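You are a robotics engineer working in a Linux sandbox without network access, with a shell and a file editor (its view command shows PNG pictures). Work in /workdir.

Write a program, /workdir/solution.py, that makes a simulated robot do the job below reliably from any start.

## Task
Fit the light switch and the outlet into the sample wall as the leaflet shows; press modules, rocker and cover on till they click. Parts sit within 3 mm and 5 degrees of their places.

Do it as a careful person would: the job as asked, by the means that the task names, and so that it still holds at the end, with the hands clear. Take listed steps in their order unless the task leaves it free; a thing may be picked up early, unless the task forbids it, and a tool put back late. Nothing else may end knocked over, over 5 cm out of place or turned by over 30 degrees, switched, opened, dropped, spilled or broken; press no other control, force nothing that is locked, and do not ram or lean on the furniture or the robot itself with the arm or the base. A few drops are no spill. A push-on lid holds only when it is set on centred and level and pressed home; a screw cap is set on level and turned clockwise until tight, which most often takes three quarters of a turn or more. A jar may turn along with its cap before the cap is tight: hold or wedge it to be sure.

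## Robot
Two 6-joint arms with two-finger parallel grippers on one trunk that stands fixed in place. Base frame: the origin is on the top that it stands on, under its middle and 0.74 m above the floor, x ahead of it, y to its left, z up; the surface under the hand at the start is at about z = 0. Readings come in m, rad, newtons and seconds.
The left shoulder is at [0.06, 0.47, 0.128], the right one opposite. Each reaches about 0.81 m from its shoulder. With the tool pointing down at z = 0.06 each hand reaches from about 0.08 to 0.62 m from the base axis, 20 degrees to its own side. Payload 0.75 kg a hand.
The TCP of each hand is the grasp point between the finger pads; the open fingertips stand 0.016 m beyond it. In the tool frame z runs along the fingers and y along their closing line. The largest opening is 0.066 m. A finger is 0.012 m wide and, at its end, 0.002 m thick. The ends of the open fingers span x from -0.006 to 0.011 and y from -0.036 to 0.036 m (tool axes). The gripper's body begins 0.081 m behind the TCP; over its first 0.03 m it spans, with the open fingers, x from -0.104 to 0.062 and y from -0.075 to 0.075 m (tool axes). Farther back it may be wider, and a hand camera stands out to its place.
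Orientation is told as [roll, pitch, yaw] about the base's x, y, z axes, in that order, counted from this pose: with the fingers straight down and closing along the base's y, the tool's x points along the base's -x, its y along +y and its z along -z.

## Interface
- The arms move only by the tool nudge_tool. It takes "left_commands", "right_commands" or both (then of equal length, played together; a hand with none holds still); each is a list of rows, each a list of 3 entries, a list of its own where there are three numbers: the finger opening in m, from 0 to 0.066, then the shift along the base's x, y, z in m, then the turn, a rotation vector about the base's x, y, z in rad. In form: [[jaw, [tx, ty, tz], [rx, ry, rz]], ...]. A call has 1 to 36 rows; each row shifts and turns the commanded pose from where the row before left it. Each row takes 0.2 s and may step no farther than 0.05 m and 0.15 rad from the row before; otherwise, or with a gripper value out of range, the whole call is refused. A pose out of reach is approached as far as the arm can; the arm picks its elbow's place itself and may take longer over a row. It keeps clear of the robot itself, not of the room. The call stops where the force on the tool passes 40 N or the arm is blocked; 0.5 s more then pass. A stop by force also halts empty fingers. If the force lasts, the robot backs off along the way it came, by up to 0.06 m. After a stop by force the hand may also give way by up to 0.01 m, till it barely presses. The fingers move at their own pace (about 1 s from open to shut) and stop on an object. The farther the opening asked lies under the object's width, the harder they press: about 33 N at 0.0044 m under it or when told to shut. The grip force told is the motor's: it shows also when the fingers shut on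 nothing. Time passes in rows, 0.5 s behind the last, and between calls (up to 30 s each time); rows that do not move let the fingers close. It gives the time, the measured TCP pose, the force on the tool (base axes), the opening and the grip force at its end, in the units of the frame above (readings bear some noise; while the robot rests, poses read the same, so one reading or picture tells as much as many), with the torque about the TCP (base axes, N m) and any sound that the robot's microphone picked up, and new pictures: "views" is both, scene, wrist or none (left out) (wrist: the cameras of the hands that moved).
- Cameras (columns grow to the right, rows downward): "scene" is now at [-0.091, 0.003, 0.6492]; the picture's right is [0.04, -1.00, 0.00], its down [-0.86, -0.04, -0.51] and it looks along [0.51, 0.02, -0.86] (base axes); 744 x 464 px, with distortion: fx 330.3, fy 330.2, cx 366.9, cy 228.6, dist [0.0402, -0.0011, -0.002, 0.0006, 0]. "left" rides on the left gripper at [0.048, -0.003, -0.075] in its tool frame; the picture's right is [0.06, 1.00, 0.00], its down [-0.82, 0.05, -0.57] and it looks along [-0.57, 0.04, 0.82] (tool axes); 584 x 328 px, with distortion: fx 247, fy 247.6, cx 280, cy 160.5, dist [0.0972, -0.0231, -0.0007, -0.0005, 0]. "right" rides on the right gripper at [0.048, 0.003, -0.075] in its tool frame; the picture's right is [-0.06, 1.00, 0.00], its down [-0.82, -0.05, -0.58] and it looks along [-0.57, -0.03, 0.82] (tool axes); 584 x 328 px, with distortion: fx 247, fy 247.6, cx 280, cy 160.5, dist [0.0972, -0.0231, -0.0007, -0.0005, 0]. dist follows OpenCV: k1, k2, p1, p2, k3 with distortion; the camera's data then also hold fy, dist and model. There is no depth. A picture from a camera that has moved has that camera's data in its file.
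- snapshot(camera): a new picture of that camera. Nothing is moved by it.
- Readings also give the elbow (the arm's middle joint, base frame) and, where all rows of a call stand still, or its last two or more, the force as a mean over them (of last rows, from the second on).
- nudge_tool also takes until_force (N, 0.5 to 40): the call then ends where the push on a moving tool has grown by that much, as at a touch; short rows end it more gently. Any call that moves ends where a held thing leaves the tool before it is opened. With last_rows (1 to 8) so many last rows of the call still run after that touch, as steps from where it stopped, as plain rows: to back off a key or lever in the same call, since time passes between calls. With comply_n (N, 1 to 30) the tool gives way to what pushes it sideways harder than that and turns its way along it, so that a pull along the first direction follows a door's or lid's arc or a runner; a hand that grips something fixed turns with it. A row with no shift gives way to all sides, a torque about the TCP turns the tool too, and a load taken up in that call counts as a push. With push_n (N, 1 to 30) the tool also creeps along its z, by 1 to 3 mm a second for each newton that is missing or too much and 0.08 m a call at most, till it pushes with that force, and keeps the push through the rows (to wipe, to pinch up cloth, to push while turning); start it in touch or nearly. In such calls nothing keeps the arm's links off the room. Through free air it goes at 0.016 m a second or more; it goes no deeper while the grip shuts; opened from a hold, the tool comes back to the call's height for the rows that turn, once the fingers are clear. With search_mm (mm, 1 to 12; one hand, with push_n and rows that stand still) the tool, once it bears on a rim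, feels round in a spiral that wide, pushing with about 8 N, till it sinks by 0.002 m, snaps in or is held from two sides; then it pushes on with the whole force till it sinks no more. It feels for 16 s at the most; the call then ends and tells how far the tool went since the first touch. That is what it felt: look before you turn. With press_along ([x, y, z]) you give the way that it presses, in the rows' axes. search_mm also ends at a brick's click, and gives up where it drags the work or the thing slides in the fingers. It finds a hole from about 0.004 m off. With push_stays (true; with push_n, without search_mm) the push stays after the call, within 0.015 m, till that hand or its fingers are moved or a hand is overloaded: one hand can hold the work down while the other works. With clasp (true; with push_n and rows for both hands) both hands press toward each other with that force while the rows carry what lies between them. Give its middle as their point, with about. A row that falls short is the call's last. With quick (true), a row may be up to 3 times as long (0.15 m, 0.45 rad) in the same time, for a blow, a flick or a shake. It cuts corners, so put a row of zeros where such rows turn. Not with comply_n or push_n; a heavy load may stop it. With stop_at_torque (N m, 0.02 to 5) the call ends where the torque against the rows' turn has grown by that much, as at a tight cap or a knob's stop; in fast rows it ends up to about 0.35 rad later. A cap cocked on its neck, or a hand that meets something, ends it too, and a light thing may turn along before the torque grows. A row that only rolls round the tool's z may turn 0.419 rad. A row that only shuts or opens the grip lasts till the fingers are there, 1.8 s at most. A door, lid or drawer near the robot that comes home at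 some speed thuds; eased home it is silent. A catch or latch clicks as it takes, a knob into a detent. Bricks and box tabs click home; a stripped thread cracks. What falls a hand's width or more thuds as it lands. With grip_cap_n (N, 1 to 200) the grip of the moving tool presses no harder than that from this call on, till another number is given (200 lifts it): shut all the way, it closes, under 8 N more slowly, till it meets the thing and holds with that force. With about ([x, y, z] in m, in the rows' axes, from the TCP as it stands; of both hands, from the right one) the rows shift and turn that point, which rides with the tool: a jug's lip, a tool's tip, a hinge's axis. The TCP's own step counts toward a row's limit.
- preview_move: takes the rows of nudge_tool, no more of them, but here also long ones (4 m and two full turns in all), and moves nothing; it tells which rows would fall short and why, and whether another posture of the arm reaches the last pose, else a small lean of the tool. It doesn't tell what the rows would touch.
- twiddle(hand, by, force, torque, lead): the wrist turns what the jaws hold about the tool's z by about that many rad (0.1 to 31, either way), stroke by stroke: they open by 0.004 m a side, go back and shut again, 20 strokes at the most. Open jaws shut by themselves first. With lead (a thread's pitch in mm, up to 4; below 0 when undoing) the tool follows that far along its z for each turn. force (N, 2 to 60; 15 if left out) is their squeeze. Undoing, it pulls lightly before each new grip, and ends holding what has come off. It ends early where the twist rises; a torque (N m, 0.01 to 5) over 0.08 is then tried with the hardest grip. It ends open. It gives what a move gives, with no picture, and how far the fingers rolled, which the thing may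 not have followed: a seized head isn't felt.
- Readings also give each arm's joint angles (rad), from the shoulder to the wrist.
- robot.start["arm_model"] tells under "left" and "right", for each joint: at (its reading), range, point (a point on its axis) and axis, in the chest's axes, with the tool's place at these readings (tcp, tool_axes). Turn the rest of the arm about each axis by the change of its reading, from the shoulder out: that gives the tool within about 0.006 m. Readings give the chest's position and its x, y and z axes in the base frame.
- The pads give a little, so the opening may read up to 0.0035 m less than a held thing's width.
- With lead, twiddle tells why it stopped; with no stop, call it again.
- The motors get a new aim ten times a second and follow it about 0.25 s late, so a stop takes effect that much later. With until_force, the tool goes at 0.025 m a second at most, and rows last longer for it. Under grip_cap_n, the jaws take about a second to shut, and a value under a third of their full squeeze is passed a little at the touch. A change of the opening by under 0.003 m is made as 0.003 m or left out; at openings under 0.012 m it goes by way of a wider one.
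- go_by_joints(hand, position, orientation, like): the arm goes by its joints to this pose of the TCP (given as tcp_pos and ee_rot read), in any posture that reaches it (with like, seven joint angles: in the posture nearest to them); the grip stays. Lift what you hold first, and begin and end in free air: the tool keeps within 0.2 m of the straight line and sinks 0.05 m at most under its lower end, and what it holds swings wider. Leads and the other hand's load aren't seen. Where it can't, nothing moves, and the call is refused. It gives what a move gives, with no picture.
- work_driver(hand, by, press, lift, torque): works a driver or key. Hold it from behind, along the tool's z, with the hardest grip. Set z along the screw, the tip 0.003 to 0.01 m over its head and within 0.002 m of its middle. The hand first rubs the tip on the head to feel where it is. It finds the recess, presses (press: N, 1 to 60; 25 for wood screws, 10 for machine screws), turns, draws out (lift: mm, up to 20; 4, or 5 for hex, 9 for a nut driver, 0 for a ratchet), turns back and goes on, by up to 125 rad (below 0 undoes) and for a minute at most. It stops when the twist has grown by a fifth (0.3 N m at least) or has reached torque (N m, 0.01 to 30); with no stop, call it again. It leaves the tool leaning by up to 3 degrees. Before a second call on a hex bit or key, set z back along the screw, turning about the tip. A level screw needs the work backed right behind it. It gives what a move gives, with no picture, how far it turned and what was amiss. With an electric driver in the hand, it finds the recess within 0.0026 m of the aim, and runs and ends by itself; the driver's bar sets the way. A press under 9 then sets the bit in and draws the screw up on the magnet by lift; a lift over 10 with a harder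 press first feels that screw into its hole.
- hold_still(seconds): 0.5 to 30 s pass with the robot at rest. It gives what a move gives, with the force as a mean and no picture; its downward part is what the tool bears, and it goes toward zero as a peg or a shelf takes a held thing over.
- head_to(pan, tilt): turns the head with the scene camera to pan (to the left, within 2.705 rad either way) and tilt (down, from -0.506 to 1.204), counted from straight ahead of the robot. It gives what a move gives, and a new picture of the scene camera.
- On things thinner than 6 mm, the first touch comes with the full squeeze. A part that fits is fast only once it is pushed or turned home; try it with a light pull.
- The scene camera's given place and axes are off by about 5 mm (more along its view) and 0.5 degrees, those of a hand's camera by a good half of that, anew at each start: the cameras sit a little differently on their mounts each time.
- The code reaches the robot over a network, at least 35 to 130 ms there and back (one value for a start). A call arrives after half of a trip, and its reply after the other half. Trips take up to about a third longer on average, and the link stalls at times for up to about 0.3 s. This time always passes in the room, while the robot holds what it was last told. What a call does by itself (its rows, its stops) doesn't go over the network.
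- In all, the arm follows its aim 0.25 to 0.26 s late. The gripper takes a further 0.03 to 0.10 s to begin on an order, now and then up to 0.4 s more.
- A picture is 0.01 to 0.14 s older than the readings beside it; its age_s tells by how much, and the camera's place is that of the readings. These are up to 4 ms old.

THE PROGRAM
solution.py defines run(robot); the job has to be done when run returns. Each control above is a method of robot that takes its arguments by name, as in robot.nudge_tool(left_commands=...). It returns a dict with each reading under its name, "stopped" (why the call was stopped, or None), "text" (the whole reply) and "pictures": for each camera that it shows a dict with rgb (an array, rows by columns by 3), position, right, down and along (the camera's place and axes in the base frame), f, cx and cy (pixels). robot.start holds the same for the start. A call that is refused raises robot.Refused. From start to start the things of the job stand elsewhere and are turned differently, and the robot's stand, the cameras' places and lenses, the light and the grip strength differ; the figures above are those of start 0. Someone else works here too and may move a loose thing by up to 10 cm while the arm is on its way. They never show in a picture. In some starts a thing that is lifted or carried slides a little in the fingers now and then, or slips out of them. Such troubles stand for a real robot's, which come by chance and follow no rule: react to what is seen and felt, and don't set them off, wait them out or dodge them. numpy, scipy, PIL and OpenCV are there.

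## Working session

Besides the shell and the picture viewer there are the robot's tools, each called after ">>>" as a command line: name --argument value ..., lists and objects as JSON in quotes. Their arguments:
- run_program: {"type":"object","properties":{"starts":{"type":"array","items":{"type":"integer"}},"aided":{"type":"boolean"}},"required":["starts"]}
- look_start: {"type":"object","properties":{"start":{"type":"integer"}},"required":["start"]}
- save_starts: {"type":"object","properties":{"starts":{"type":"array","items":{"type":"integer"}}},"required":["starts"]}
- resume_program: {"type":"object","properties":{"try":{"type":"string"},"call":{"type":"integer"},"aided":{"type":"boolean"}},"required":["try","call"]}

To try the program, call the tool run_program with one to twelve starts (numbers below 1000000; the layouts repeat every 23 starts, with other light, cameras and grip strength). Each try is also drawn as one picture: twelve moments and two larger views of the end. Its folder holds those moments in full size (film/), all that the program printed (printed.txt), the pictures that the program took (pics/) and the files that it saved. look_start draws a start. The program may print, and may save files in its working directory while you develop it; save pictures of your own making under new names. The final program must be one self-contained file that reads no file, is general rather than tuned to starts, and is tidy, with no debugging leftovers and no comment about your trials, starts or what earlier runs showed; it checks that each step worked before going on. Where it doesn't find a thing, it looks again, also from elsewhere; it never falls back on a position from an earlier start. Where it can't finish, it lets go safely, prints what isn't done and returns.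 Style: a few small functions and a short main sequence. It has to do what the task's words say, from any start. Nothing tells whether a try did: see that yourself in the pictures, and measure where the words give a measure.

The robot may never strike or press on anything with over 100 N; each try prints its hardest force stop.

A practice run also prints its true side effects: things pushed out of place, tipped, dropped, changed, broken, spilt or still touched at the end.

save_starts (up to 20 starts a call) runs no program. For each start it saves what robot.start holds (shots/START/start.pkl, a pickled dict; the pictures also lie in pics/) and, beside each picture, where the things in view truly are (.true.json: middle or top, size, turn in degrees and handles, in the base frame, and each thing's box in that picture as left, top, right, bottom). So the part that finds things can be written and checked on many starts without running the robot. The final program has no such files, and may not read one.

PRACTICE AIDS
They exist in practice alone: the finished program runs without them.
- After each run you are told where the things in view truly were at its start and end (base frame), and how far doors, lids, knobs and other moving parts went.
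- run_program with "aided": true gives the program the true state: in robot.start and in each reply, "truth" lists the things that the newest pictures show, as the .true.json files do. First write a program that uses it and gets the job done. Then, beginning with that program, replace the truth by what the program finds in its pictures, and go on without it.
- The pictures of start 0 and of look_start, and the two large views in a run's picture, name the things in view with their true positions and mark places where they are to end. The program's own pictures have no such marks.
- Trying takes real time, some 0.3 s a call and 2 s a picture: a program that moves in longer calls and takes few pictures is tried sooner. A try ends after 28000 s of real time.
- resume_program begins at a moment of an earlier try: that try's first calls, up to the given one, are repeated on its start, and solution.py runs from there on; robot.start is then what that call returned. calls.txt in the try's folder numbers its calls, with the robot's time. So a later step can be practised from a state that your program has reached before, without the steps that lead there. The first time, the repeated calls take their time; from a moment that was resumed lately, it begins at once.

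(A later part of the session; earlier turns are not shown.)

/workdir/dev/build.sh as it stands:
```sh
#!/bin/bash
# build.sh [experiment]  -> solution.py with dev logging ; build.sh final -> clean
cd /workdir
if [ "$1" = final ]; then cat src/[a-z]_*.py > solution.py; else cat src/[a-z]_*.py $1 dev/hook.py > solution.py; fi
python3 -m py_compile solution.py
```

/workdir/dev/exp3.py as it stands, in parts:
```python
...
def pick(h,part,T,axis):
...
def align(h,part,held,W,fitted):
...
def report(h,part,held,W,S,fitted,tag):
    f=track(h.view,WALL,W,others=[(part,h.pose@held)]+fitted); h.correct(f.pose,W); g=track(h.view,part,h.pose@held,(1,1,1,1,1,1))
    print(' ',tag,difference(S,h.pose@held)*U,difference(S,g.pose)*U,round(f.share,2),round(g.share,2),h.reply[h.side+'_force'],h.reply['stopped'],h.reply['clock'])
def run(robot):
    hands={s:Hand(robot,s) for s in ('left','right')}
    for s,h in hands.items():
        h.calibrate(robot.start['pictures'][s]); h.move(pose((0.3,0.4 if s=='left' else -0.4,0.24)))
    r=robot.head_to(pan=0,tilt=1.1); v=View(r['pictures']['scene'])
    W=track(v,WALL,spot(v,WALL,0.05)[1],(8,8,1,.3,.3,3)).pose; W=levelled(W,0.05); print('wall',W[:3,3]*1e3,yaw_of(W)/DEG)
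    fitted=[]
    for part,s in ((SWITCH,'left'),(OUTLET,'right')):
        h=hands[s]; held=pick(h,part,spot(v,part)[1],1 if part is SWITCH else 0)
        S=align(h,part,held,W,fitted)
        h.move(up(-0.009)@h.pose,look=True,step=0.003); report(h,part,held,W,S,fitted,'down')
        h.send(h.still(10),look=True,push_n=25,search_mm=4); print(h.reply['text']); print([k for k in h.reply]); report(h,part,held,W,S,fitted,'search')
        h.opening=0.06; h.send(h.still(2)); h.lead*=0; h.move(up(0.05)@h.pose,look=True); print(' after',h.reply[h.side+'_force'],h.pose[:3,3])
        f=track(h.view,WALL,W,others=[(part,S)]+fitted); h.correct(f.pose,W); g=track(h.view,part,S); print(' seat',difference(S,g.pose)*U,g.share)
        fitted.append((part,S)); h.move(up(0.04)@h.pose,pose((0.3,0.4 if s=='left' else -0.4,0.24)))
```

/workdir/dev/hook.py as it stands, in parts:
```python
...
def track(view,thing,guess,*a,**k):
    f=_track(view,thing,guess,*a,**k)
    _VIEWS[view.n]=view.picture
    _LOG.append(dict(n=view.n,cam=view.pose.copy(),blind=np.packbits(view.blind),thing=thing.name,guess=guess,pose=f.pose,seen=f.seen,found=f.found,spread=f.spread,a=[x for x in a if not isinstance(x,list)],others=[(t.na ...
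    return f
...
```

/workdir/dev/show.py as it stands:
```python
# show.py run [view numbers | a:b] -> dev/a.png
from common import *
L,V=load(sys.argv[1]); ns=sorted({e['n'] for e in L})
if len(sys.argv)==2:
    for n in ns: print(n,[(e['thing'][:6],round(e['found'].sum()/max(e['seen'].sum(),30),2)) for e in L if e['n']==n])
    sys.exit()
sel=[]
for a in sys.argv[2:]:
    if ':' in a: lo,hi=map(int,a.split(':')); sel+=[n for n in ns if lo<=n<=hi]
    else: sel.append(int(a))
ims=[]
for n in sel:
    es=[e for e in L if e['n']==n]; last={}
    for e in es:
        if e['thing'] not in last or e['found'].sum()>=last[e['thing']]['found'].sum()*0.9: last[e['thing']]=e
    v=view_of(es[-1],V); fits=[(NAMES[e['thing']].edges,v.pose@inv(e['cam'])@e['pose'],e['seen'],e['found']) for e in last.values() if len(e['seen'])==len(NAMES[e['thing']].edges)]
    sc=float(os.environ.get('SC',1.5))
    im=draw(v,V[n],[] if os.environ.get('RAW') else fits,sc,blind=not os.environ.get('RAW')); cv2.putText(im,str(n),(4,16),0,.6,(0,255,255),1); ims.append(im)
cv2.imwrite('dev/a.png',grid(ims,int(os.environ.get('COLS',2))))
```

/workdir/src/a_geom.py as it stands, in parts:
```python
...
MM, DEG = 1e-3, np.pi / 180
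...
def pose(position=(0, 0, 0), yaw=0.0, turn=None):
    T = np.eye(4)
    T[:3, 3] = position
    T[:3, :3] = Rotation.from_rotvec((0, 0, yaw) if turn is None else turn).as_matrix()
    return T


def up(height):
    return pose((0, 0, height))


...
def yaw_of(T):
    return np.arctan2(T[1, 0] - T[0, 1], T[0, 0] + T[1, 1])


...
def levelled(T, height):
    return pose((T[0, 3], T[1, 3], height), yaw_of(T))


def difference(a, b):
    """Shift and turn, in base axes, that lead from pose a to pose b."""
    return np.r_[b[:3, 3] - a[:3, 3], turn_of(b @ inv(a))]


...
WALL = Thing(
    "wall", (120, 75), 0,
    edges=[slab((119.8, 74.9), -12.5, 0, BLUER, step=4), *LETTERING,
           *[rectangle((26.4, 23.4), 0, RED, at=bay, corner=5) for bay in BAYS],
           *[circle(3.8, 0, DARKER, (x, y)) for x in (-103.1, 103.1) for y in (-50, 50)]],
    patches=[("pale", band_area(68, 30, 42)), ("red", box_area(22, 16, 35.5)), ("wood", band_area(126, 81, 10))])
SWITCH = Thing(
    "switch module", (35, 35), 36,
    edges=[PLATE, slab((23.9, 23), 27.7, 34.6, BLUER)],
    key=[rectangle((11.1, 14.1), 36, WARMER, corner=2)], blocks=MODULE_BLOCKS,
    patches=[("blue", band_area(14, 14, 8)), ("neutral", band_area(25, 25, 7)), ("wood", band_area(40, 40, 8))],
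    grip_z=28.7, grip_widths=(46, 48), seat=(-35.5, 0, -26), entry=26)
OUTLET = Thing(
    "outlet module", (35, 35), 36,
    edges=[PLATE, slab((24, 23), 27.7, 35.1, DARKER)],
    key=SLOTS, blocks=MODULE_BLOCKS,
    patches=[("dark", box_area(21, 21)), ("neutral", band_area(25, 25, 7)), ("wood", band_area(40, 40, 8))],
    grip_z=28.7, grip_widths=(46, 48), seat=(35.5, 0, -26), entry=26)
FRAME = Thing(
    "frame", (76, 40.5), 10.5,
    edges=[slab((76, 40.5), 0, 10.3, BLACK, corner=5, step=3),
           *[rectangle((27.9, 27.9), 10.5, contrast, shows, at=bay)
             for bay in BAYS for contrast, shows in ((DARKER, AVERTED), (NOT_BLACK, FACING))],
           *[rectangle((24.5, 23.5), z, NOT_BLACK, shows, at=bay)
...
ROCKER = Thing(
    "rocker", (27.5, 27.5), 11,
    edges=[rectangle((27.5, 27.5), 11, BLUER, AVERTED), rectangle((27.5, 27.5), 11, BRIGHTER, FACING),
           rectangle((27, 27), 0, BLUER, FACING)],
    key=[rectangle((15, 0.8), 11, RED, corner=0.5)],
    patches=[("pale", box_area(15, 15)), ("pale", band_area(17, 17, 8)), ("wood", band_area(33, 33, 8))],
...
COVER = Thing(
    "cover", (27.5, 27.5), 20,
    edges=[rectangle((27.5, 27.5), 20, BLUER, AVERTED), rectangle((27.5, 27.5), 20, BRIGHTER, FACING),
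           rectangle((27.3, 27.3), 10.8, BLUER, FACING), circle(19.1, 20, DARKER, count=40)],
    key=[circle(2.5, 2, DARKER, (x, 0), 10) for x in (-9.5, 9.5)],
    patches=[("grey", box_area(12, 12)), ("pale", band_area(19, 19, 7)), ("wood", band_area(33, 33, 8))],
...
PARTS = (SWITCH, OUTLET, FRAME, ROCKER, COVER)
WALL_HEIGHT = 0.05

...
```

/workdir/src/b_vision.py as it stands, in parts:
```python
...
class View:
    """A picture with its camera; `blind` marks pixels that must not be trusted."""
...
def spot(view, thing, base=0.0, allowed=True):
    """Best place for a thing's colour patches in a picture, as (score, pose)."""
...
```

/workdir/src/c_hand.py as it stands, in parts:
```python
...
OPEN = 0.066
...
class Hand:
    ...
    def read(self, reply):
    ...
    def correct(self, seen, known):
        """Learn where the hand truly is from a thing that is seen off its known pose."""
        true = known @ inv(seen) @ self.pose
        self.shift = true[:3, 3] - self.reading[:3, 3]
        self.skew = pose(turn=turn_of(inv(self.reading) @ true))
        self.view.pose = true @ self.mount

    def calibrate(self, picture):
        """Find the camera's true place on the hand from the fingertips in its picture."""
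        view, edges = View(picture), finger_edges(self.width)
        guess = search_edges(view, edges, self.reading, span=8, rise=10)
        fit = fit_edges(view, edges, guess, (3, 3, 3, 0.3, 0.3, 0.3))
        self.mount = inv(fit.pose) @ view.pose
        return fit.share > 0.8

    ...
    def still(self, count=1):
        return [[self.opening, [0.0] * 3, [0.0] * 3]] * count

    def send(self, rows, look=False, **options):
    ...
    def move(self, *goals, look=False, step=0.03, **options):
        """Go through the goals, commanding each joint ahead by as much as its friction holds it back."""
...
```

View /workdir/dev/a.png

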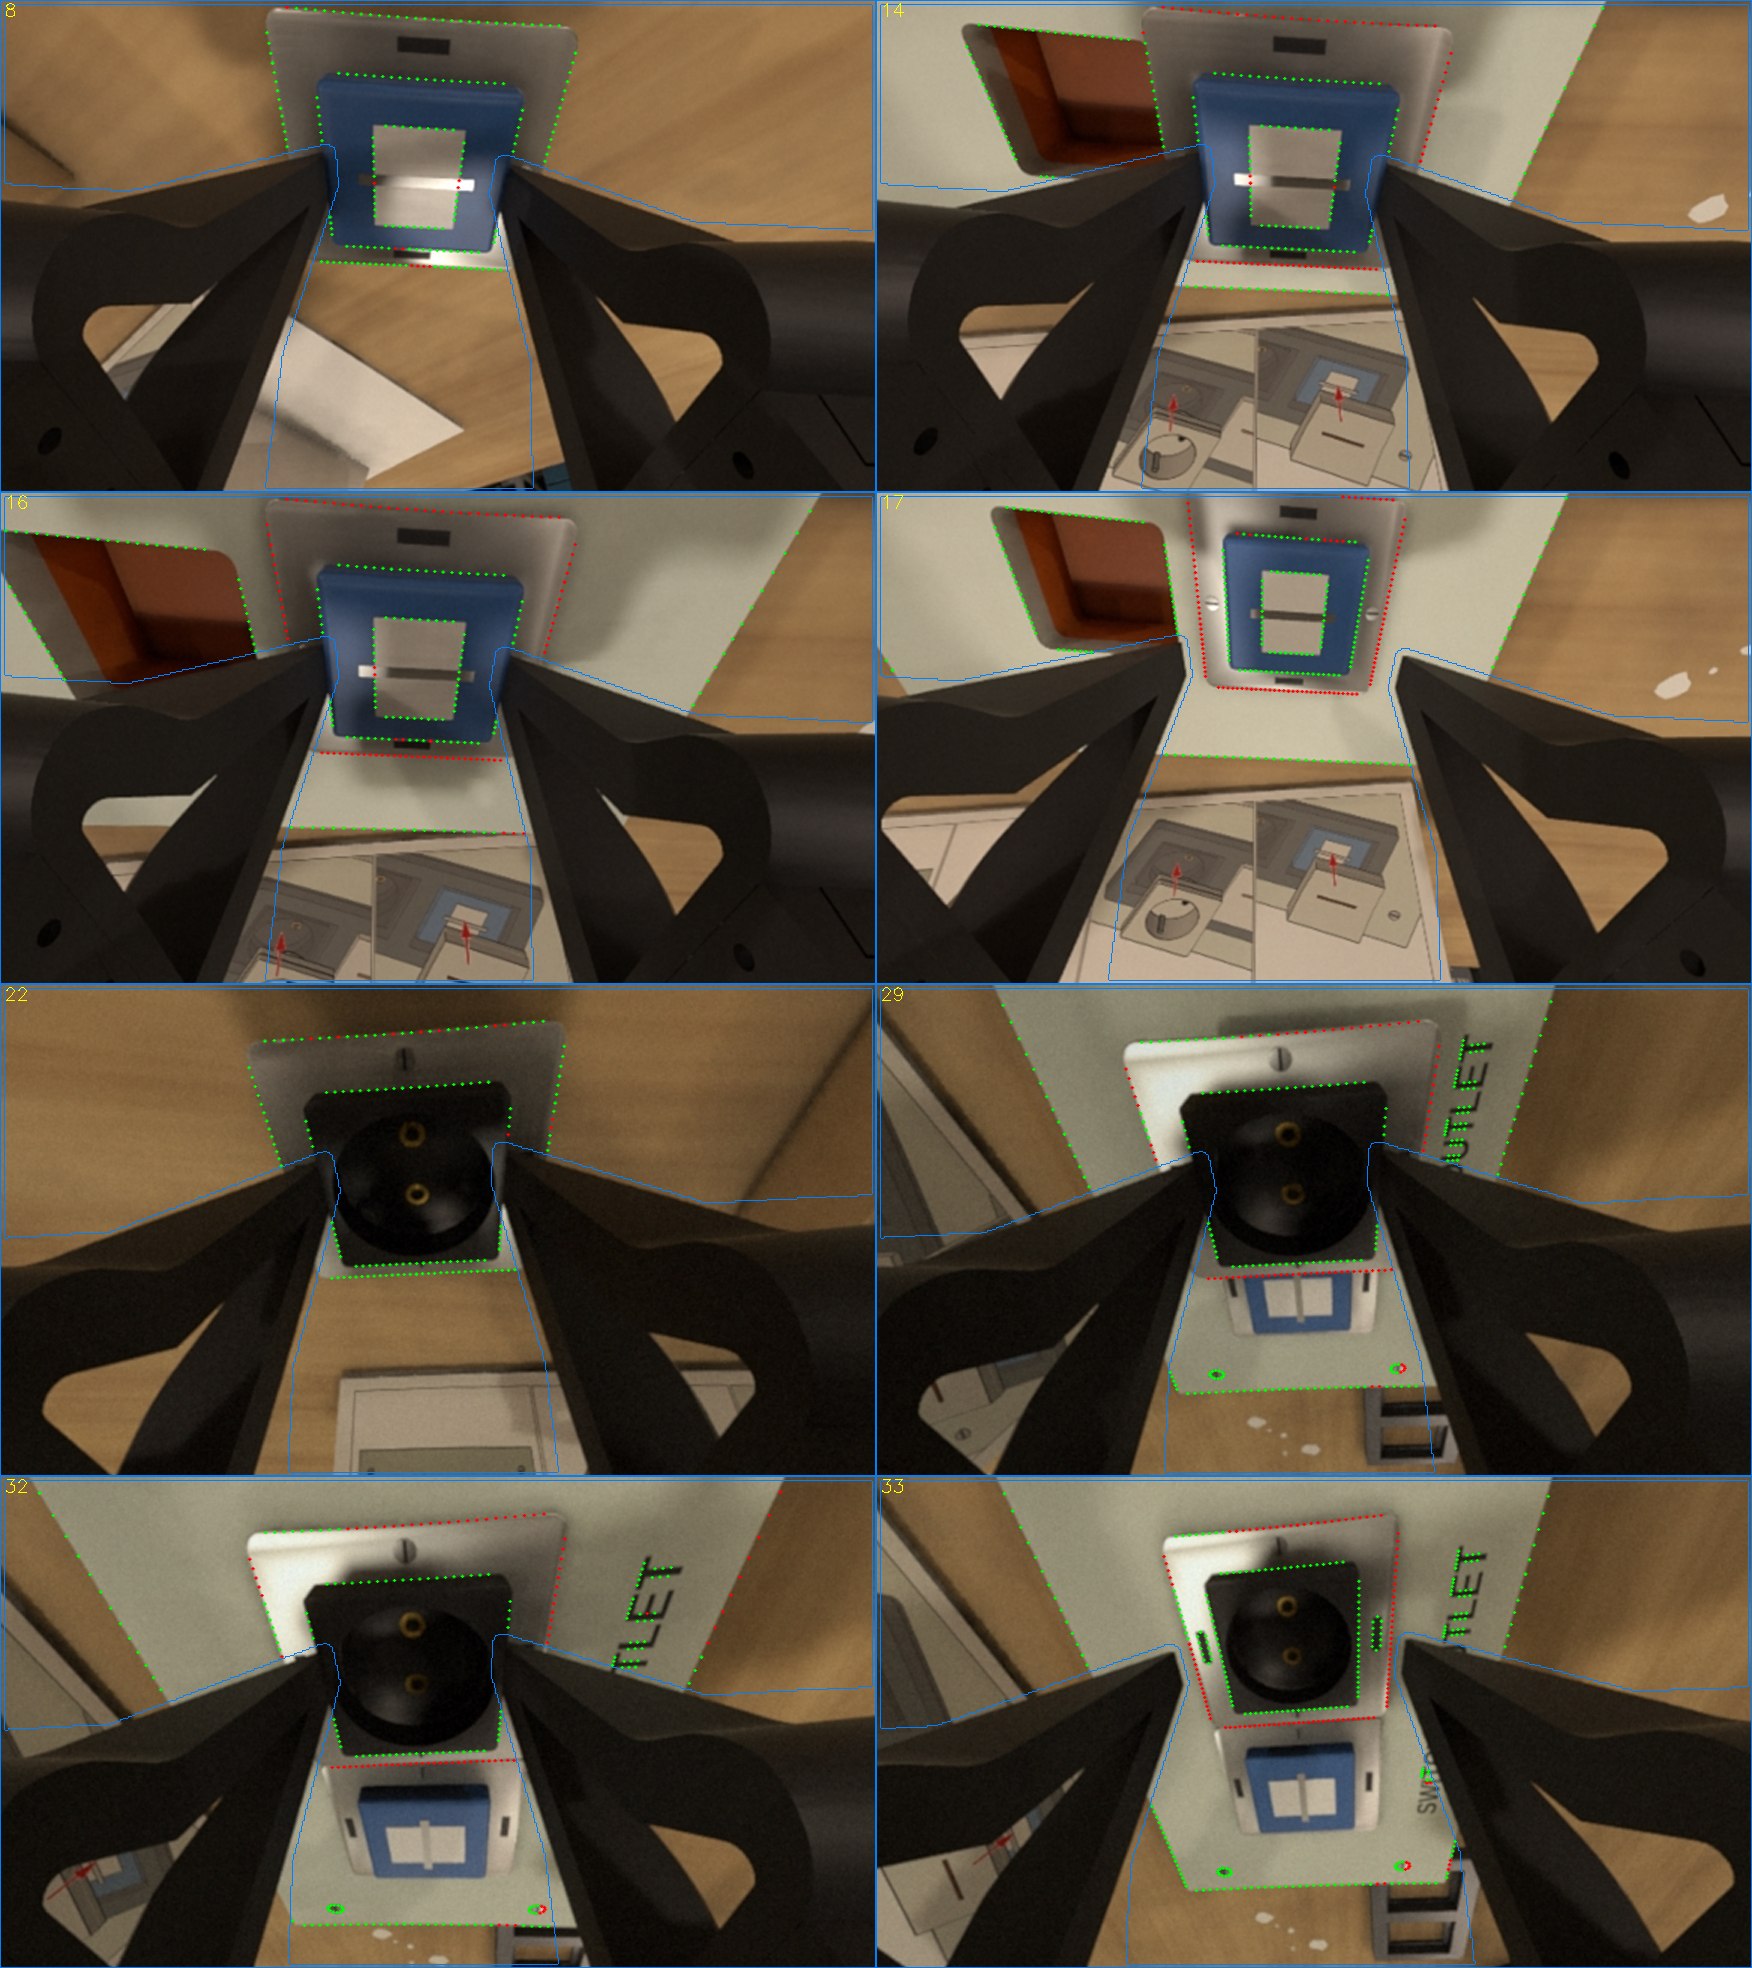

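```bash
cd /workdir
sed -i 's/^WALL_HEIGHT = 0.05/WALL_HEIGHT = 0.0525/' src/a_geom.py
python3 - <<'EOF'
s=open('/workdir/dev/exp3.py').read()
s=s[:s.index('def run(robot)')]+'''
def say(h,tag): print('   ',tag,h.reply.get('heard'),h.reply.get(h.side+'_mean force'),h.reply['stopped'],round(h.pose[2,3]*1e3,1),h.reply['clock'])
def run(robot):
    hands={s:Hand(robot,s) for s in ('left','right')}
    for s,h in hands.items():
        h.calibrate(robot.start['pictures'][s]); h.move(pose((0.3,0.4 if s=='left' else -0.4,0.24)))
    r=robot.head_to(pan=0,tilt=1.1); v=View(r['pictures']['scene'])
    W=track(v,WALL,spot(v,WALL,0.05)[1],(8,8,1,.3,.3,3)).pose; W=levelled(W,WALL_HEIGHT); print('wall',W[:3,3]*1e3,yaw_of(W)/DEG)
    fitted=[]
    for part,s in ((SWITCH,'left'),(OUTLET,'right'),(FRAME,'left'),(ROCKER,'right'),(COVER,'right')):
        h=hands[s]; held=pick(h,part,spot(v,part)[1],1 if part is FRAME else 0)
        S=align(h,part,held,W,fitted)
        h.send(h.still(5),look=True,push_n=5); say(h,'light'); report(h,part,held,W,S,fitted,'light')
        if part in (SWITCH,OUTLET):
            for n in (5,10,15,20,25,30):
                h.send(h.still(8),push_n=n); say(h,n)
                if h.reply.get('heard'): break
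            h.send(h.still(1),look=True); report(h,part,held,W,S,fitted,'full')
        h.opening=h.width+(0.005 if part is FRAME else 0.012); h.opening=min(h.opening,OPEN); h.send(h.still(2)); say(h,'open'); h.lead*=0; h.move(up(0.05)@h.pose,look=True); say(h,'up')
        def seat():
            f=track(h.view,WALL,W,others=[(part,S)]+fitted); h.correct(f.pose,W); g=track(h.view,part,S); print(' seat',difference(S,g.pose)*U,g.share,f.share); return g.pose
        T=seat()
        if part in (ROCKER,COVER):
            h.opening=0.03 if part is ROCKER else 0.044
            for _ in range(2): h.move(pose(S[:3,3]+(0,0,part.top*MM+0.012),yaw_of(h.pose)))
            for n in (5,10,15,20,25,30):
                h.send(h.still(8),push_n=n); say(h,n)
                if h.reply.get('heard'): break
            h.lead*=0; h.opening=OPEN; h.move(up(0.05)@h.pose,look=True); say(h,'up'); seat()
        fitted.append((part,S)); h.move(up(0.04)@h.pose,pose((0.3,0.4 if s=='left' else -0.4,0.24)))
'''
open('/workdir/dev/exp3.py','w').write(s)
EOF
dev/build.sh dev/exp3.py
```

```text
(no output)
```

>>> run_program --starts '[8]'

```text
start 8: the program ran to its end; ended at 241 s after 123 calls; force stops 5, the hardest at 47 N; side effects: none; picture: runs/010_start8/film.png
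truly, at the start (base frame, m): double frame middle [0.216, 0.288, 0.005], turned 93.0 degrees; switch module middle [0.434, 0.293, 0.018], turned 51.0 degrees; outlet module middle [0.335, -0.198, 0.018], turned -173.0 degrees; switch rocker middle [0.099, -0.134, 0.005], turned 28.0 degrees; outlet cover middle [0.204, -0.326, 0.01], turned -110.0 degrees; switch and outlet leaflet middle [0.553, -0.02, 0.133], turned -82.0 degrees
truly, at the end (base frame, m): double frame middle [0.301, 0.294, 0.005], turned 93.0 degrees; switch module middle [0.3, 0.084, 0.059], turned -90.0 degrees; outlet module middle [0.405, 0.044, 0.026], turned -102.0 degrees; switch rocker middle [0.266, 0.019, 0.057], turned -1.0 degrees; outlet cover middle [0.233, -0.386, 0.01], turned -109.0 degrees; new cartridge middle [0.25, -0.54, 0.032], turned -90.0 degrees
   15 None [-0.58, 3.07, 17.25] None 82.4 178.5
    20 None [-1.69, 0.46, 20.94] None 82.3 180.6
    25 None [-3.25, -2.98, 27.37] None 82.1 182.8
    30 None [-3.08, -2.39, 32.62] None 82.1 185.0
    up None None stopped in row 3 (right hand): the force on the tool passed its limit at 43 N (the readings are from after the stop); the commanded pose is now the measured one 70.3 186.0
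 seat [ 0.77 -0.   -2.21 -0.02 -0.26 -3.06] 0.13138686131386862 0.5612244897959183
cover spot 0.7 [ 0.21 -0.31  0.  ] 0.94
 key [1. 0.] [np.float64(0.94), np.float64(0.83)]
 pick 14 [-5.16 12.67  0.78 -0.42 -0.66 -5.48] 0.01
 pick 14 [ 0.96 -5.48  2.43  0.54 -0.65 -0.57] 0.02
 pick 0 [-0.37 -2.43 -0.54  0.03 -0.12  0.39] 0.01
 width 0.0 17.6
 held [-0.02 -0.   -0.   -0.01  0.    0.06] [ -2.35  -0.   -14.54] 0.02 [0.81 1.   1.98 2.   1.99 1.88] [0.5, -1.4, -5.1]
 align [ 2.03  2.69 -7.56 -0.12  1.86 -0.02] 0.53 [0.38 0.38 0.29 0.42 0.23 0.28] held [-0.26  0.04 -0.09  0.07 -0.14  0.06] 0.04
 align [-1.28 -0.84  5.46  0.47 -1.97 -0.17] 0.5 [0.43 0.48 0.21 0.43 0.16 0.34] held [-0.16 -0.25  0.06  0.01  0.01 -0.1 ] 0.04
 align [-0.83  0.34 12.75  1.26 -0.46 -0.33] 0.53 [0.38 0.38 0.21 0.3  0.14 0.31] held [ 0.   -0.35  0.1   0.02  0.09 -0.09] 0.04
 align [ 0.95 -1.01 -0.8  -0.27  1.14  0.21] 0.52 [0.38 0.39 0.24 0.37 0.18 0.29] held [ 0.    0.18  0.06  0.18 -0.03 -0.12] 0.04
 align [ 2.3   1.53 -1.93 -0.14 -0.07  0.22] 0.52 [0.42 0.43 0.28 0.44 0.2  0.3 ] held [-0.26 -0.12 -0.06 -0.01 -0.   -0.  ] 0.05
 align [ 0.98 -0.64 -1.65  0.06  0.15  0.06] 0.52 [0.4  0.44 0.25 0.42 0.2  0.29] held [ 0.12  0.15  0.08  0.18 -0.01 -0.09] 0.04
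 align [-1.91 -1.01 -2.08 -0.21 -0.61 -0.31] 0.51 [0.42 0.48 0.26 0.48 0.17 0.31] held [-0.27  0.46 -0.09  0.09 -0.01 -0.1 ] 0.04
    light None [7.52, 14.8, 1.32] None 67.0 218.1
  light [ 2.83  1.92  4.44 -0.02  0.52  0.46] [ 2.79  2.15  4.46 -0.03  0.53  0.41] 0.55 0.07 [7.2, 14.5, 1.4] None 218.1
    open None [6.97, 13.83, -0.14] None 64.0 219.3
    up None None None 123.2 220.7
 seat [ 0.68 -0.82 -1.9   0.08 -0.27 -0.36] 0.1377245508982036 0.3135593220338983
    5 None [3.49, 6.47, 0.78] None 64.0 224.8
    10 None [3.01, 5.32, 8.67] None 58.5 227.0
    15 None [2.62, 4.31, 15.83] None 58.6 229.1
    20 None [0.93, 0.9, 20.34] None 58.7 231.3
    25 None [1.14, 1.64, 26.43] None 59.1 233.4
    30 None [0.83, -0.13, 32.06] None 59.1 235.6
    up None None None 69.6 237.0
 seat [-0.38 -1.15  0.03 -1.88  0.25 -0.2 ] 0.1111111111111111 0.5212121212121212
```

```bash
cd /workdir && cat runs/010*/printed.txt | cut -c1-190
```

```text
wall [301.41  61.52  52.5 ] -89.85888398599363
switch module spot 0.65 [0.44 0.29 0.  ] 0.91
 key [0.9  0.12] [np.float64(0.91), np.float64(0.55)]
 pick 15.3 [ 4.51 -1.23  3.33 -1.91  0.78 -0.14] 0.99
 pick 15.3 [ 3.93 -0.28  3.63 -0.52 -0.19 -0.37] 0.97
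 pick 0 [-2.29  0.51 -0.71 -0.25  0.7   0.38] 0.95
 width 0.0452 24.7
 held [0.3  0.52 0.26 0.97 0.65 0.27] [ -0.96   0.52 -29.13] 0.96 [0.05 0.07 0.12 0.35 0.2  0.17] [0.4, -1.5, -5.6]
 align [ -4.34  -1.87 -17.58  -3.46  -1.14   1.86] 0.54 [0.32 0.28 0.22 0.71 0.21 0.26] held [ 0.39 -0.27 -0.19 -0.41 -0.64 -0.01] 0.62
 align [-2.47  4.54  2.65 -0.34  0.21  0.83] 0.49 [0.63 0.28 0.24 0.61 0.32 0.29] held [ 0.32 -0.28 -0.14 -0.45 -0.54 -0.01] 0.65
 align [ 0.02  1.03  2.27  0.1  -0.39  0.12] 0.52 [0.37 0.25 0.18 0.57 0.2  0.26] held [ 0.55 -0.29 -0.43 -0.5  -0.63 -0.15] 0.66
 align [-0.08 -1.24  1.37 -0.15 -0.01 -0.26] 0.53 [0.36 0.24 0.17 0.55 0.18 0.24] held [ 0.47 -0.33 -0.47 -0.52 -0.46 -0.23] 0.58
 align [ 0.78 -0.57  1.31 -0.32 -0.17 -0.39] 0.55 [0.35 0.24 0.17 0.57 0.19 0.25] held [ 0.62 -0.29 -0.47 -0.48 -0.72 -0.23] 0.65
 align [ 0.08  0.16  1.15 -0.16 -0.03 -0.29] 0.55 [0.33 0.25 0.17 0.59 0.18 0.26] held [ 0.54 -0.29 -0.41 -0.47 -0.63 -0.14] 0.65
    light None [2.5, -4.36, 3.52] None 80.9 33.0
  light [ 2.49 -5.42 25.41 -1.38 -0.71  0.03] [ 2.22 -4.12 25.1   1.2  -0.27  0.03] 0.53 0.62 [2.8, -5.7, 7.6] None 33.0
    5 None [3.38, -5.1, 7.7] None 81.0 35.2
    10 None [2.3, -4.09, 11.35] None 80.9 37.4
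    15 None [0.92, -2.42, 14.74] None 78.8 39.5
    20 None [0.32, -3.4, 18.06] None 74.1 41.7
    25 None [1.12, -4.8, 25.67] None 71.7 43.9
    30 None [-0.02, -3.03, 31.4] None 71.4 46.0
  full [  1.2  -23.51  16.16  -5.36  -2.25  -0.54] [  1.31 -23.65  16.22  -5.45  -2.17  -0.51] 0.5 0.11 [-0.3, -2.5, 34.2] None 46.8
    open None [2.86, -4.8, 33.15] None 72.2 48.0
    up None None None 84.0 49.3
 seat [-0.02  0.34 -0.16 -0.03  0.03  0.11] 0.08292682926829269 0.48034934497816595
outlet module spot 0.8 [ 0.34 -0.2   0.  ] 0.97
 key [1.   0.08] [np.float64(0.97), np.float64(0.55)]
 pick 15.3 [-1.21  0.66  4.38  0.7  -1.9   0.33] 0.94
 pick 15.3 [ 1.13  2.68  3.6   0.07 -0.36 -0.32] 0.93
 pick 0 [ 1.73  3.15  0.53  0.62 -0.24 -0.17] 0.94
 width 0.0452 24.8
 held [-0.06  0.09  0.14  0.28 -0.22 -0.34] [  2.01   0.09 -27.99] 0.97 [0.07 0.09 0.13 0.36 0.22 0.17] [-0.4, -0.6, -5.0]
 align [ -3.52  -5.19 -13.84  -1.02  -4.88  -3.88] 0.89 [0.08 0.12 0.12 0.2  0.07 0.11] held [ 0.27  0.13 -0.12  0.14 -0.08  0.24] 0.53
 align [-1.72 -0.88  4.99  0.53  0.06 -0.37] 0.87 [0.14 0.12 0.12 0.17 0.06 0.09] held [ 0.45  0.05 -0.08  0.01 -0.4   0.22] 0.51
 align [ 0.27  0.63  6.66  0.52 -0.14  0.  ] 0.89 [0.16 0.13 0.13 0.19 0.06 0.1 ] held [ 0.46  0.08 -0.09  0.06 -0.42  0.24] 0.51
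 align [ 1.74  1.53  1.73  0.37 -0.34  0.07] 0.89 [0.14 0.14 0.12 0.2  0.06 0.09] held [ 0.45  0.06 -0.08  0.   -0.4   0.21] 0.5
 align [ 0.79 -0.21  1.57 -0.05 -0.07  0.03] 0.92 [0.14 0.12 0.13 0.18 0.06 0.09] held [ 0.42  0.09 -0.06  0.06 -0.38  0.2 ] 0.51
 align [-0.16 -0.02  0.77  0.    0.19  0.02] 0.91 [0.15 0.13 0.13 0.19 0.06 0.09] held [ 0.46  0.1  -0.08  0.09 -0.43  0.24] 0.51
    light None [3.35, 6.71, 1.55] None 80.6 76.4
  light [ 2.68  5.09 26.07  1.4  -0.66  0.02] [ 2.53  5.54 26.01  1.87 -0.52  0.28] 0.9 0.53 [4.5, 10.1, 7.2] None 76.4
    5 None [4.29, 8.64, 6.79] None 80.5 78.6
    10 None [3.68, 7.15, 10.5] None 80.4 80.8
    15 None [1.13, 3.36, 15.14] None 80.2 83.0
    20 None [-0.43, 0.32, 19.81] None 80.4 85.1
    25 None [-1.46, -1.2, 26.49] None 80.3 87.3
    30 None [-1.77, -1.12, 31.82] None 80.3 89.4
  full [ 2.85 14.31 26.05  4.5  -1.69 -0.08] [ 2.73 14.47 26.09  4.64 -1.63  0.04] 0.75 0.55 [-3.4, -7.5, 32.1] None 90.2
    open None [-2.35, -5.81, 29.75] None 80.5 91.4
    up None None None 85.9 92.8
 seat [-0.1  -1.5   0.21 -0.51 -0.17  0.96] 0.11055276381909548 0.869281045751634
frame spot 0.16 [0.21 0.29 0.  ] 0.47
frame spot 0.21 [0.22 0.29 0.  ] 0.62
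 pick 14.0 [ 1.85 -0.93 -1.56  1.07  2.49  0.46] 0.64
 pick 14.0 [ 5.6  -1.4   2.47 -0.25 -0.38 -0.12] 0.48
 pick 0 [-1.4   1.22 -0.37  0.18  0.11 -0.06] 0.57
 width 0.014 24.9
 held [-0.58  0.07  0.16 -0.28  0.38  0.01] [-1.91  0.07 -4.7 ] 0.66 [0.11 0.04 0.07 0.27 0.15 0.06] [0.3, 0.9, -6.6]
 align [-19.14 -18.15 -19.66  -1.89   0.07  -6.98] 0.13 [7.29 7.42 7.49 2.95 2.79 3.55] held [-0.38 -0.12 -1.01  0.67 -0.06  0.03] 0.17
 align [-21.99 -15.07 -19.93   0.19   1.39  -3.27] 0.13 [7.39 7.42 7.45 2.95 2.79 3.55] held [ 0.    0.39 -0.2  -0.19  0.1   0.55] 0.08
 align [-23.33 -15.74 -19.94   0.13   1.74  -2.64] 0.13 [7.42 7.41 7.43 2.94 2.79 3.55] held [-0.34  0.49  0.11  0.05  0.07  0.  ] 0.07
 align [-23.35 -15.93 -19.98   0.41   1.78  -2.92] 0.13 [7.43 7.41 7.43 2.94 2.79 3.55] held [ 0.01  0.32 -0.01  0.02  0.26 -0.43] 0.09
 align [-23.9  -16.27 -19.94   0.31   2.01  -2.81] 0.13 [7.44 7.41 7.42 2.94 2.79 3.55] held [ 0.44 -0.13 -0.18 -0.12 -0.02  0.29] 0.1
 align [-23.61 -16.   -19.9    0.51   1.97  -2.93] 0.13 [7.44 7.42 7.42 2.94 2.79 3.55] held [-0.07  0.11  0.03  0.38  0.13 -0.25] 0.08
 align [-24.11 -16.15 -19.82   0.37   2.07  -2.85] 0.13 [7.44 7.41 7.42 2.94 2.79 3.55] held [ 0.7   0.09 -0.04 -0.21 -0.01  0.28] 0.09
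    light None [-0.57, 14.93, 10.59] None 90.8 128.9
  light [22.55 15.21 32.05 -0.41 -1.46  2.98] [22.4  15.32 31.78 -0.29 -1.53  2.77] 0.13 0.05 [0.0, 15.0, 9.1] None 128.9
    open None [-0.37, 16.06, 9.54] None 91.4 130.1
    up None None None 127.0 131.4
 seat [-0.76 -0.57  0.25 -0.38  0.15  0.87] 0.07908163265306123 0.06153846153846154
rocker spot 0.75 [ 0.1  -0.12  0.  ] 0.97
 key [1. 0.] [np.float64(0.97), np.float64(0.77)]
 pick 14 [-1.   -1.41  1.91  2.27  1.91  0.5 ] 0.97
 pick 14 [-0.09  1.18  2.88  1.41  0.69 -0.03] 0.95
 pick 0 [ 0.26  0.5  -0.4   0.52 -0.74  0.01] 0.94
 width 0.0542 25.1
 held [-0.09  0.08  0.23  0.32 -1.34  0.06] [ 0.46  0.08 -5.16] 0.8 [0.08 0.06 0.17 0.51 0.43 0.16] [-0.7, -0.2, -5.9]
 align [ 31.13  35.06 -11.28   2.78  -1.92   7.93] 0.51 [0.18 0.22 0.94 0.32 0.47 0.14] held [ 0.09 -0.02 -0.22 -0.04 -0.69 -0.19] 0.45
 align [13.79 23.9   0.04 -1.46  0.08  0.27] 0.33 [0.42 0.52 0.27 0.63 0.36 0.4 ] held [ 0.23 -0.02  0.08  0.04 -0.08 -1.07] 0.35
 align [12.64 25.9   0.88 -2.02 -0.17 -0.58] 0.45 [0.35 0.37 0.25 0.42 0.23 0.35] held [ 0.19 -0.02  0.01  0.07 -0.06 -1.06] 0.35
 align [13.29 26.28  1.12 -1.66  1.48 -0.4 ] 0.34 [0.26 0.55 0.33 0.64 0.42 0.29] held [ 0.26 -0.02  0.04  0.07 -0.07 -1.05] 0.35
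 align [ 7.48 31.2   2.8   0.01 -1.77 -0.08] 0.37 [0.48 0.46 0.28 0.55 0.28 0.51] held [ 0.22 -0.05  0.08  0.04 -0.08 -1.01] 0.37
 align [ 5.85 29.82  4.18 -0.69 -1.3   0.91] 0.56 [0.19 0.23 0.2  0.22 0.12 0.19] held [ 0.2  -0.03  0.03  0.01 -0.07 -0.93] 0.37
 align [ 5.93 28.64  4.45 -0.21  0.17  0.79] 0.54 [0.43 0.64 0.92 0.34 0.45 0.48] held [ 0.21 -0.05  0.03 -0.   -0.08 -0.91] 0.37
    light None [2.8, 2.08, 7.32] None 69.0 167.3
  light [-10.55 -28.36   7.08   0.87  -0.62  -0.37] [-10.5  -28.12   7.13   0.96  -0.61  -1.4 ] 0.55 0.35 [-4.4, -13.6, 0.8] None 167.3
    open None [-0.05, -2.01, 4.05] None 68.1 168.6
    up None None None 97.6 169.9
 seat [ 0.29  0.43  0.52  0.2  -0.02 -0.12] 0.2302158273381295 0.7975460122699386
    5 None [-5.54, -9.17, 9.01] None 82.6 174.2
    10 None [-2.86, -2.56, 12.72] None 82.5 176.3
    15 None [-0.58, 3.07, 17.25] None 82.4 178.5
    20 None [-1.69, 0.46, 20.94] None 82.3 180.6
    25 None [-3.25, -2.98, 27.37] None 82.1 182.8
    30 None [-3.08, -2.39, 32.62] None 82.1 185.0
    up None None stopped in row 3 (right hand): the force on the tool passed its limit at 43 N (the readings are from after the stop); the commanded pose is now the measured one 70.3 186.0
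 seat [ 0.77 -0.   -2.21 -0.02 -0.26 -3.06] 0.13138686131386862 0.5612244897959183
cover spot 0.7 [ 0.21 -0.31  0.  ] 0.94
 key [1. 0.] [np.float64(0.94), np.float64(0.83)]
 pick 14 [-5.16 12.67  0.78 -0.42 -0.66 -5.48] 0.01
 pick 14 [ 0.96 -5.48  2.43  0.54 -0.65 -0.57] 0.02
 pick 0 [-0.37 -2.43 -0.54  0.03 -0.12  0.39] 0.01
 width 0.0 17.6
 held [-0.02 -0.   -0.   -0.01  0.    0.06] [ -2.35  -0.   -14.54] 0.02 [0.81 1.   1.98 2.   1.99 1.88] [0.5, -1.4, -5.1]
 align [ 2.03  2.69 -7.56 -0.12  1.86 -0.02] 0.53 [0.38 0.38 0.29 0.42 0.23 0.28] held [-0.26  0.04 -0.09  0.07 -0.14  0.06] 0.04
 align [-1.28 -0.84  5.46  0.47 -1.97 -0.17] 0.5 [0.43 0.48 0.21 0.43 0.16 0.34] held [-0.16 -0.25  0.06  0.01  0.01 -0.1 ] 0.04
 align [-0.83  0.34 12.75  1.26 -0.46 -0.33] 0.53 [0.38 0.38 0.21 0.3  0.14 0.31] held [ 0.   -0.35  0.1   0.02  0.09 -0.09] 0.04
 align [ 0.95 -1.01 -0.8  -0.27  1.14  0.21] 0.52 [0.38 0.39 0.24 0.37 0.18 0.29] held [ 0.    0.18  0.06  0.18 -0.03 -0.12] 0.04
 align [ 2.3   1.53 -1.93 -0.14 -0.07  0.22] 0.52 [0.42 0.43 0.28 0.44 0.2  0.3 ] held [-0.26 -0.12 -0.06 -0.01 -0.   -0.  ] 0.05
 align [ 0.98 -0.64 -1.65  0.06  0.15  0.06] 0.52 [0.4  0.44 0.25 0.42 0.2  0.29] held [ 0.12  0.15  0.08  0.18 -0.01 -0.09] 0.04
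 align [-1.91 -1.01 -2.08 -0.21 -0.61 -0.31] 0.51 [0.42 0.48 0.26 0.48 0.17 0.31] held [-0.27  0.46 -0.09  0.09 -0.01 -0.1 ] 0.04
    light None [7.52, 14.8, 1.32] None 67.0 218.1
  light [ 2.83  1.92  4.44 -0.02  0.52  0.46] [ 2.79  2.15  4.46 -0.03  0.53  0.41] 0.55 0.07 [7.2, 14.5, 1.4] None 218.1
    open None [6.97, 13.83, -0.14] None 64.0 219.3
    up None None None 123.2 220.7
 seat [ 0.68 -0.82 -1.9   0.08 -0.27 -0.36] 0.1377245508982036 0.3135593220338983
    5 None [3.49, 6.47, 0.78] None 64.0 224.8
    10 None [3.01, 5.32, 8.67] None 58.5 227.0
    15 None [2.62, 4.31, 15.83] None 58.6 229.1
    20 None [0.93, 0.9, 20.34] None 58.7 231.3
    25 None [1.14, 1.64, 26.43] None 59.1 233.4
    30 None [0.83, -0.13, 32.06] None 59.1 235.6
    up None None None 69.6 237.0
 seat [-0.38 -1.15  0.03 -1.88  0.25 -0.2 ] 0.1111111111111111 0.5212121212121212
```

```bash
cd /workdir && sed -i "s/round(e\['found'\].sum()\/max(e\['seen'\].sum(),30),2)/round(float(e['found'].sum()\/max(e['seen'].sum(),30)),2)/" dev/show.py && python3 dev/show.py 010 | tr '\n' ' ' | cut -c1-2500
```

```text
3 [('wall', 0.75)] 4 [('switch', 0.91), ('switch', 0.55)] 5 [('switch', 0.99)] 6 [('switch', 0.97)] 7 [('switch', 0.95)] 8 [('switch', 0.96)] 9 [('wall', 0.54), ('switch', 0.62)] 10 [('wall', 0.49), ('switch', 0.65)] 11 [('wall', 0.52), ('switch', 0.66)] 12 [('wall', 0.53), ('switch', 0.58)] 13 [('wall', 0.55), ('switch', 0.65)] 14 [('wall', 0.55), ('switch', 0.65)] 15 [('wall', 0.53), ('switch', 0.62)] 16 [('wall', 0.5), ('switch', 0.11)] 17 [('wall', 0.48), ('switch', 0.08)] 18 [('outlet', 0.97), ('outlet', 0.55)] 19 [('outlet', 0.94)] 20 [('outlet', 0.93)] 21 [('outlet', 0.94)] 22 [('outlet', 0.97)] 23 [('wall', 0.89), ('outlet', 0.53)] 24 [('wall', 0.87), ('outlet', 0.51)] 25 [('wall',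 0.89), ('outlet', 0.51)] 26 [('wall', 0.89), ('outlet', 0.5)] 27 [('wall', 0.92), ('outlet', 0.51)] 28 [('wall', 0.91), ('outlet', 0.51)] 29 [('wall', 0.9), ('outlet', 0.53)] 30 [('wall', 0.75), ('outlet', 0.55)] 31 [('wall', 0.87), ('outlet', 0.11)] 32 [('frame', 0.47)] 33 [('frame', 0.62)] 34 [('frame', 0.64)] 35 [('frame', 0.48)] 36 [('frame', 0.57)] 37 [('frame', 0.66)] 38 [('wall', 0.13), ('frame', 0.17)] 39 [('wall', 0.13), ('frame', 0.08)] 40 [('wall', 0.13), ('frame', 0.07)] 41 [('wall', 0.13), ('frame', 0.09)] 42 [('wall', 0.13), ('frame', 0.1)] 43 [('wall', 0.13), ('frame', 0.08)] 44 [('wall', 0.13), ('frame', 0.09)] 46 [('wall', 0.13), ('frame', 0.05)] 47 [('wall', 0.06), ('frame', 0.08)] 48 [('rocker', 0.97), ('rocker', 0.77)] 49 [('rocker', 0.97)] 50 [('rocker', 0.95)] 51 [('rocker', 0.94)] 52 [('rocker', 0.8)] 53 [('wall', 0.51), ('rocker', 0.45)] 54 [('wall', 0.33), ('rocker', 0.35)] 55 [('wall', 0.45), ('rocker', 0.35)] 56 [('wall', 0.34), ('rocker', 0.35)] 57 [('wall', 0.37), ('rocker', 0.37)] 58 [('wall', 0.56), ('rocker', 0.37)] 59 [('wall', 0.54), ('rocker', 0.37)] 61 [('wall', 0.55), ('rocker', 0.35)] 62 [('wall', 0.8), ('rocker', 0.23)] 63 [('wall', 0.56), ('rocker', 0.13)] 64 [('cover', 0.94), ('cover', 0.83)] 65 [('cover', 0.01)] 66 [('cover', 0.02)] 67 [('cover', 0.01)] 68 [('cover', 0.02)] 69 [('wall', 0.53), ('cover', 0.04)] 70 [('wall', 0.5), ('cover', 0.04)] 71 [('wall', 0.53), ('cover', 0.04)] 72 [('wall', 0.52), ('cover', 0.04)] 73 [('wall', 0.52), ('cover', 0.05)] 74 [('wall', 0.52), ('cover', 0.04)] 75 [('wall', 0.51), ('cover', 0.04)] 77 [('wall', 0.55), ('cover', 0.07)] 78 [('wall', 0.31), ('cover', 0.14)] 79 [('wall', 0.52), ('cover', 0.11)] 
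```

```bash
cd /workdir && python3 dev/show.py 010 9 13 32 33 35 37 38 52
```

```text
(no output)
```

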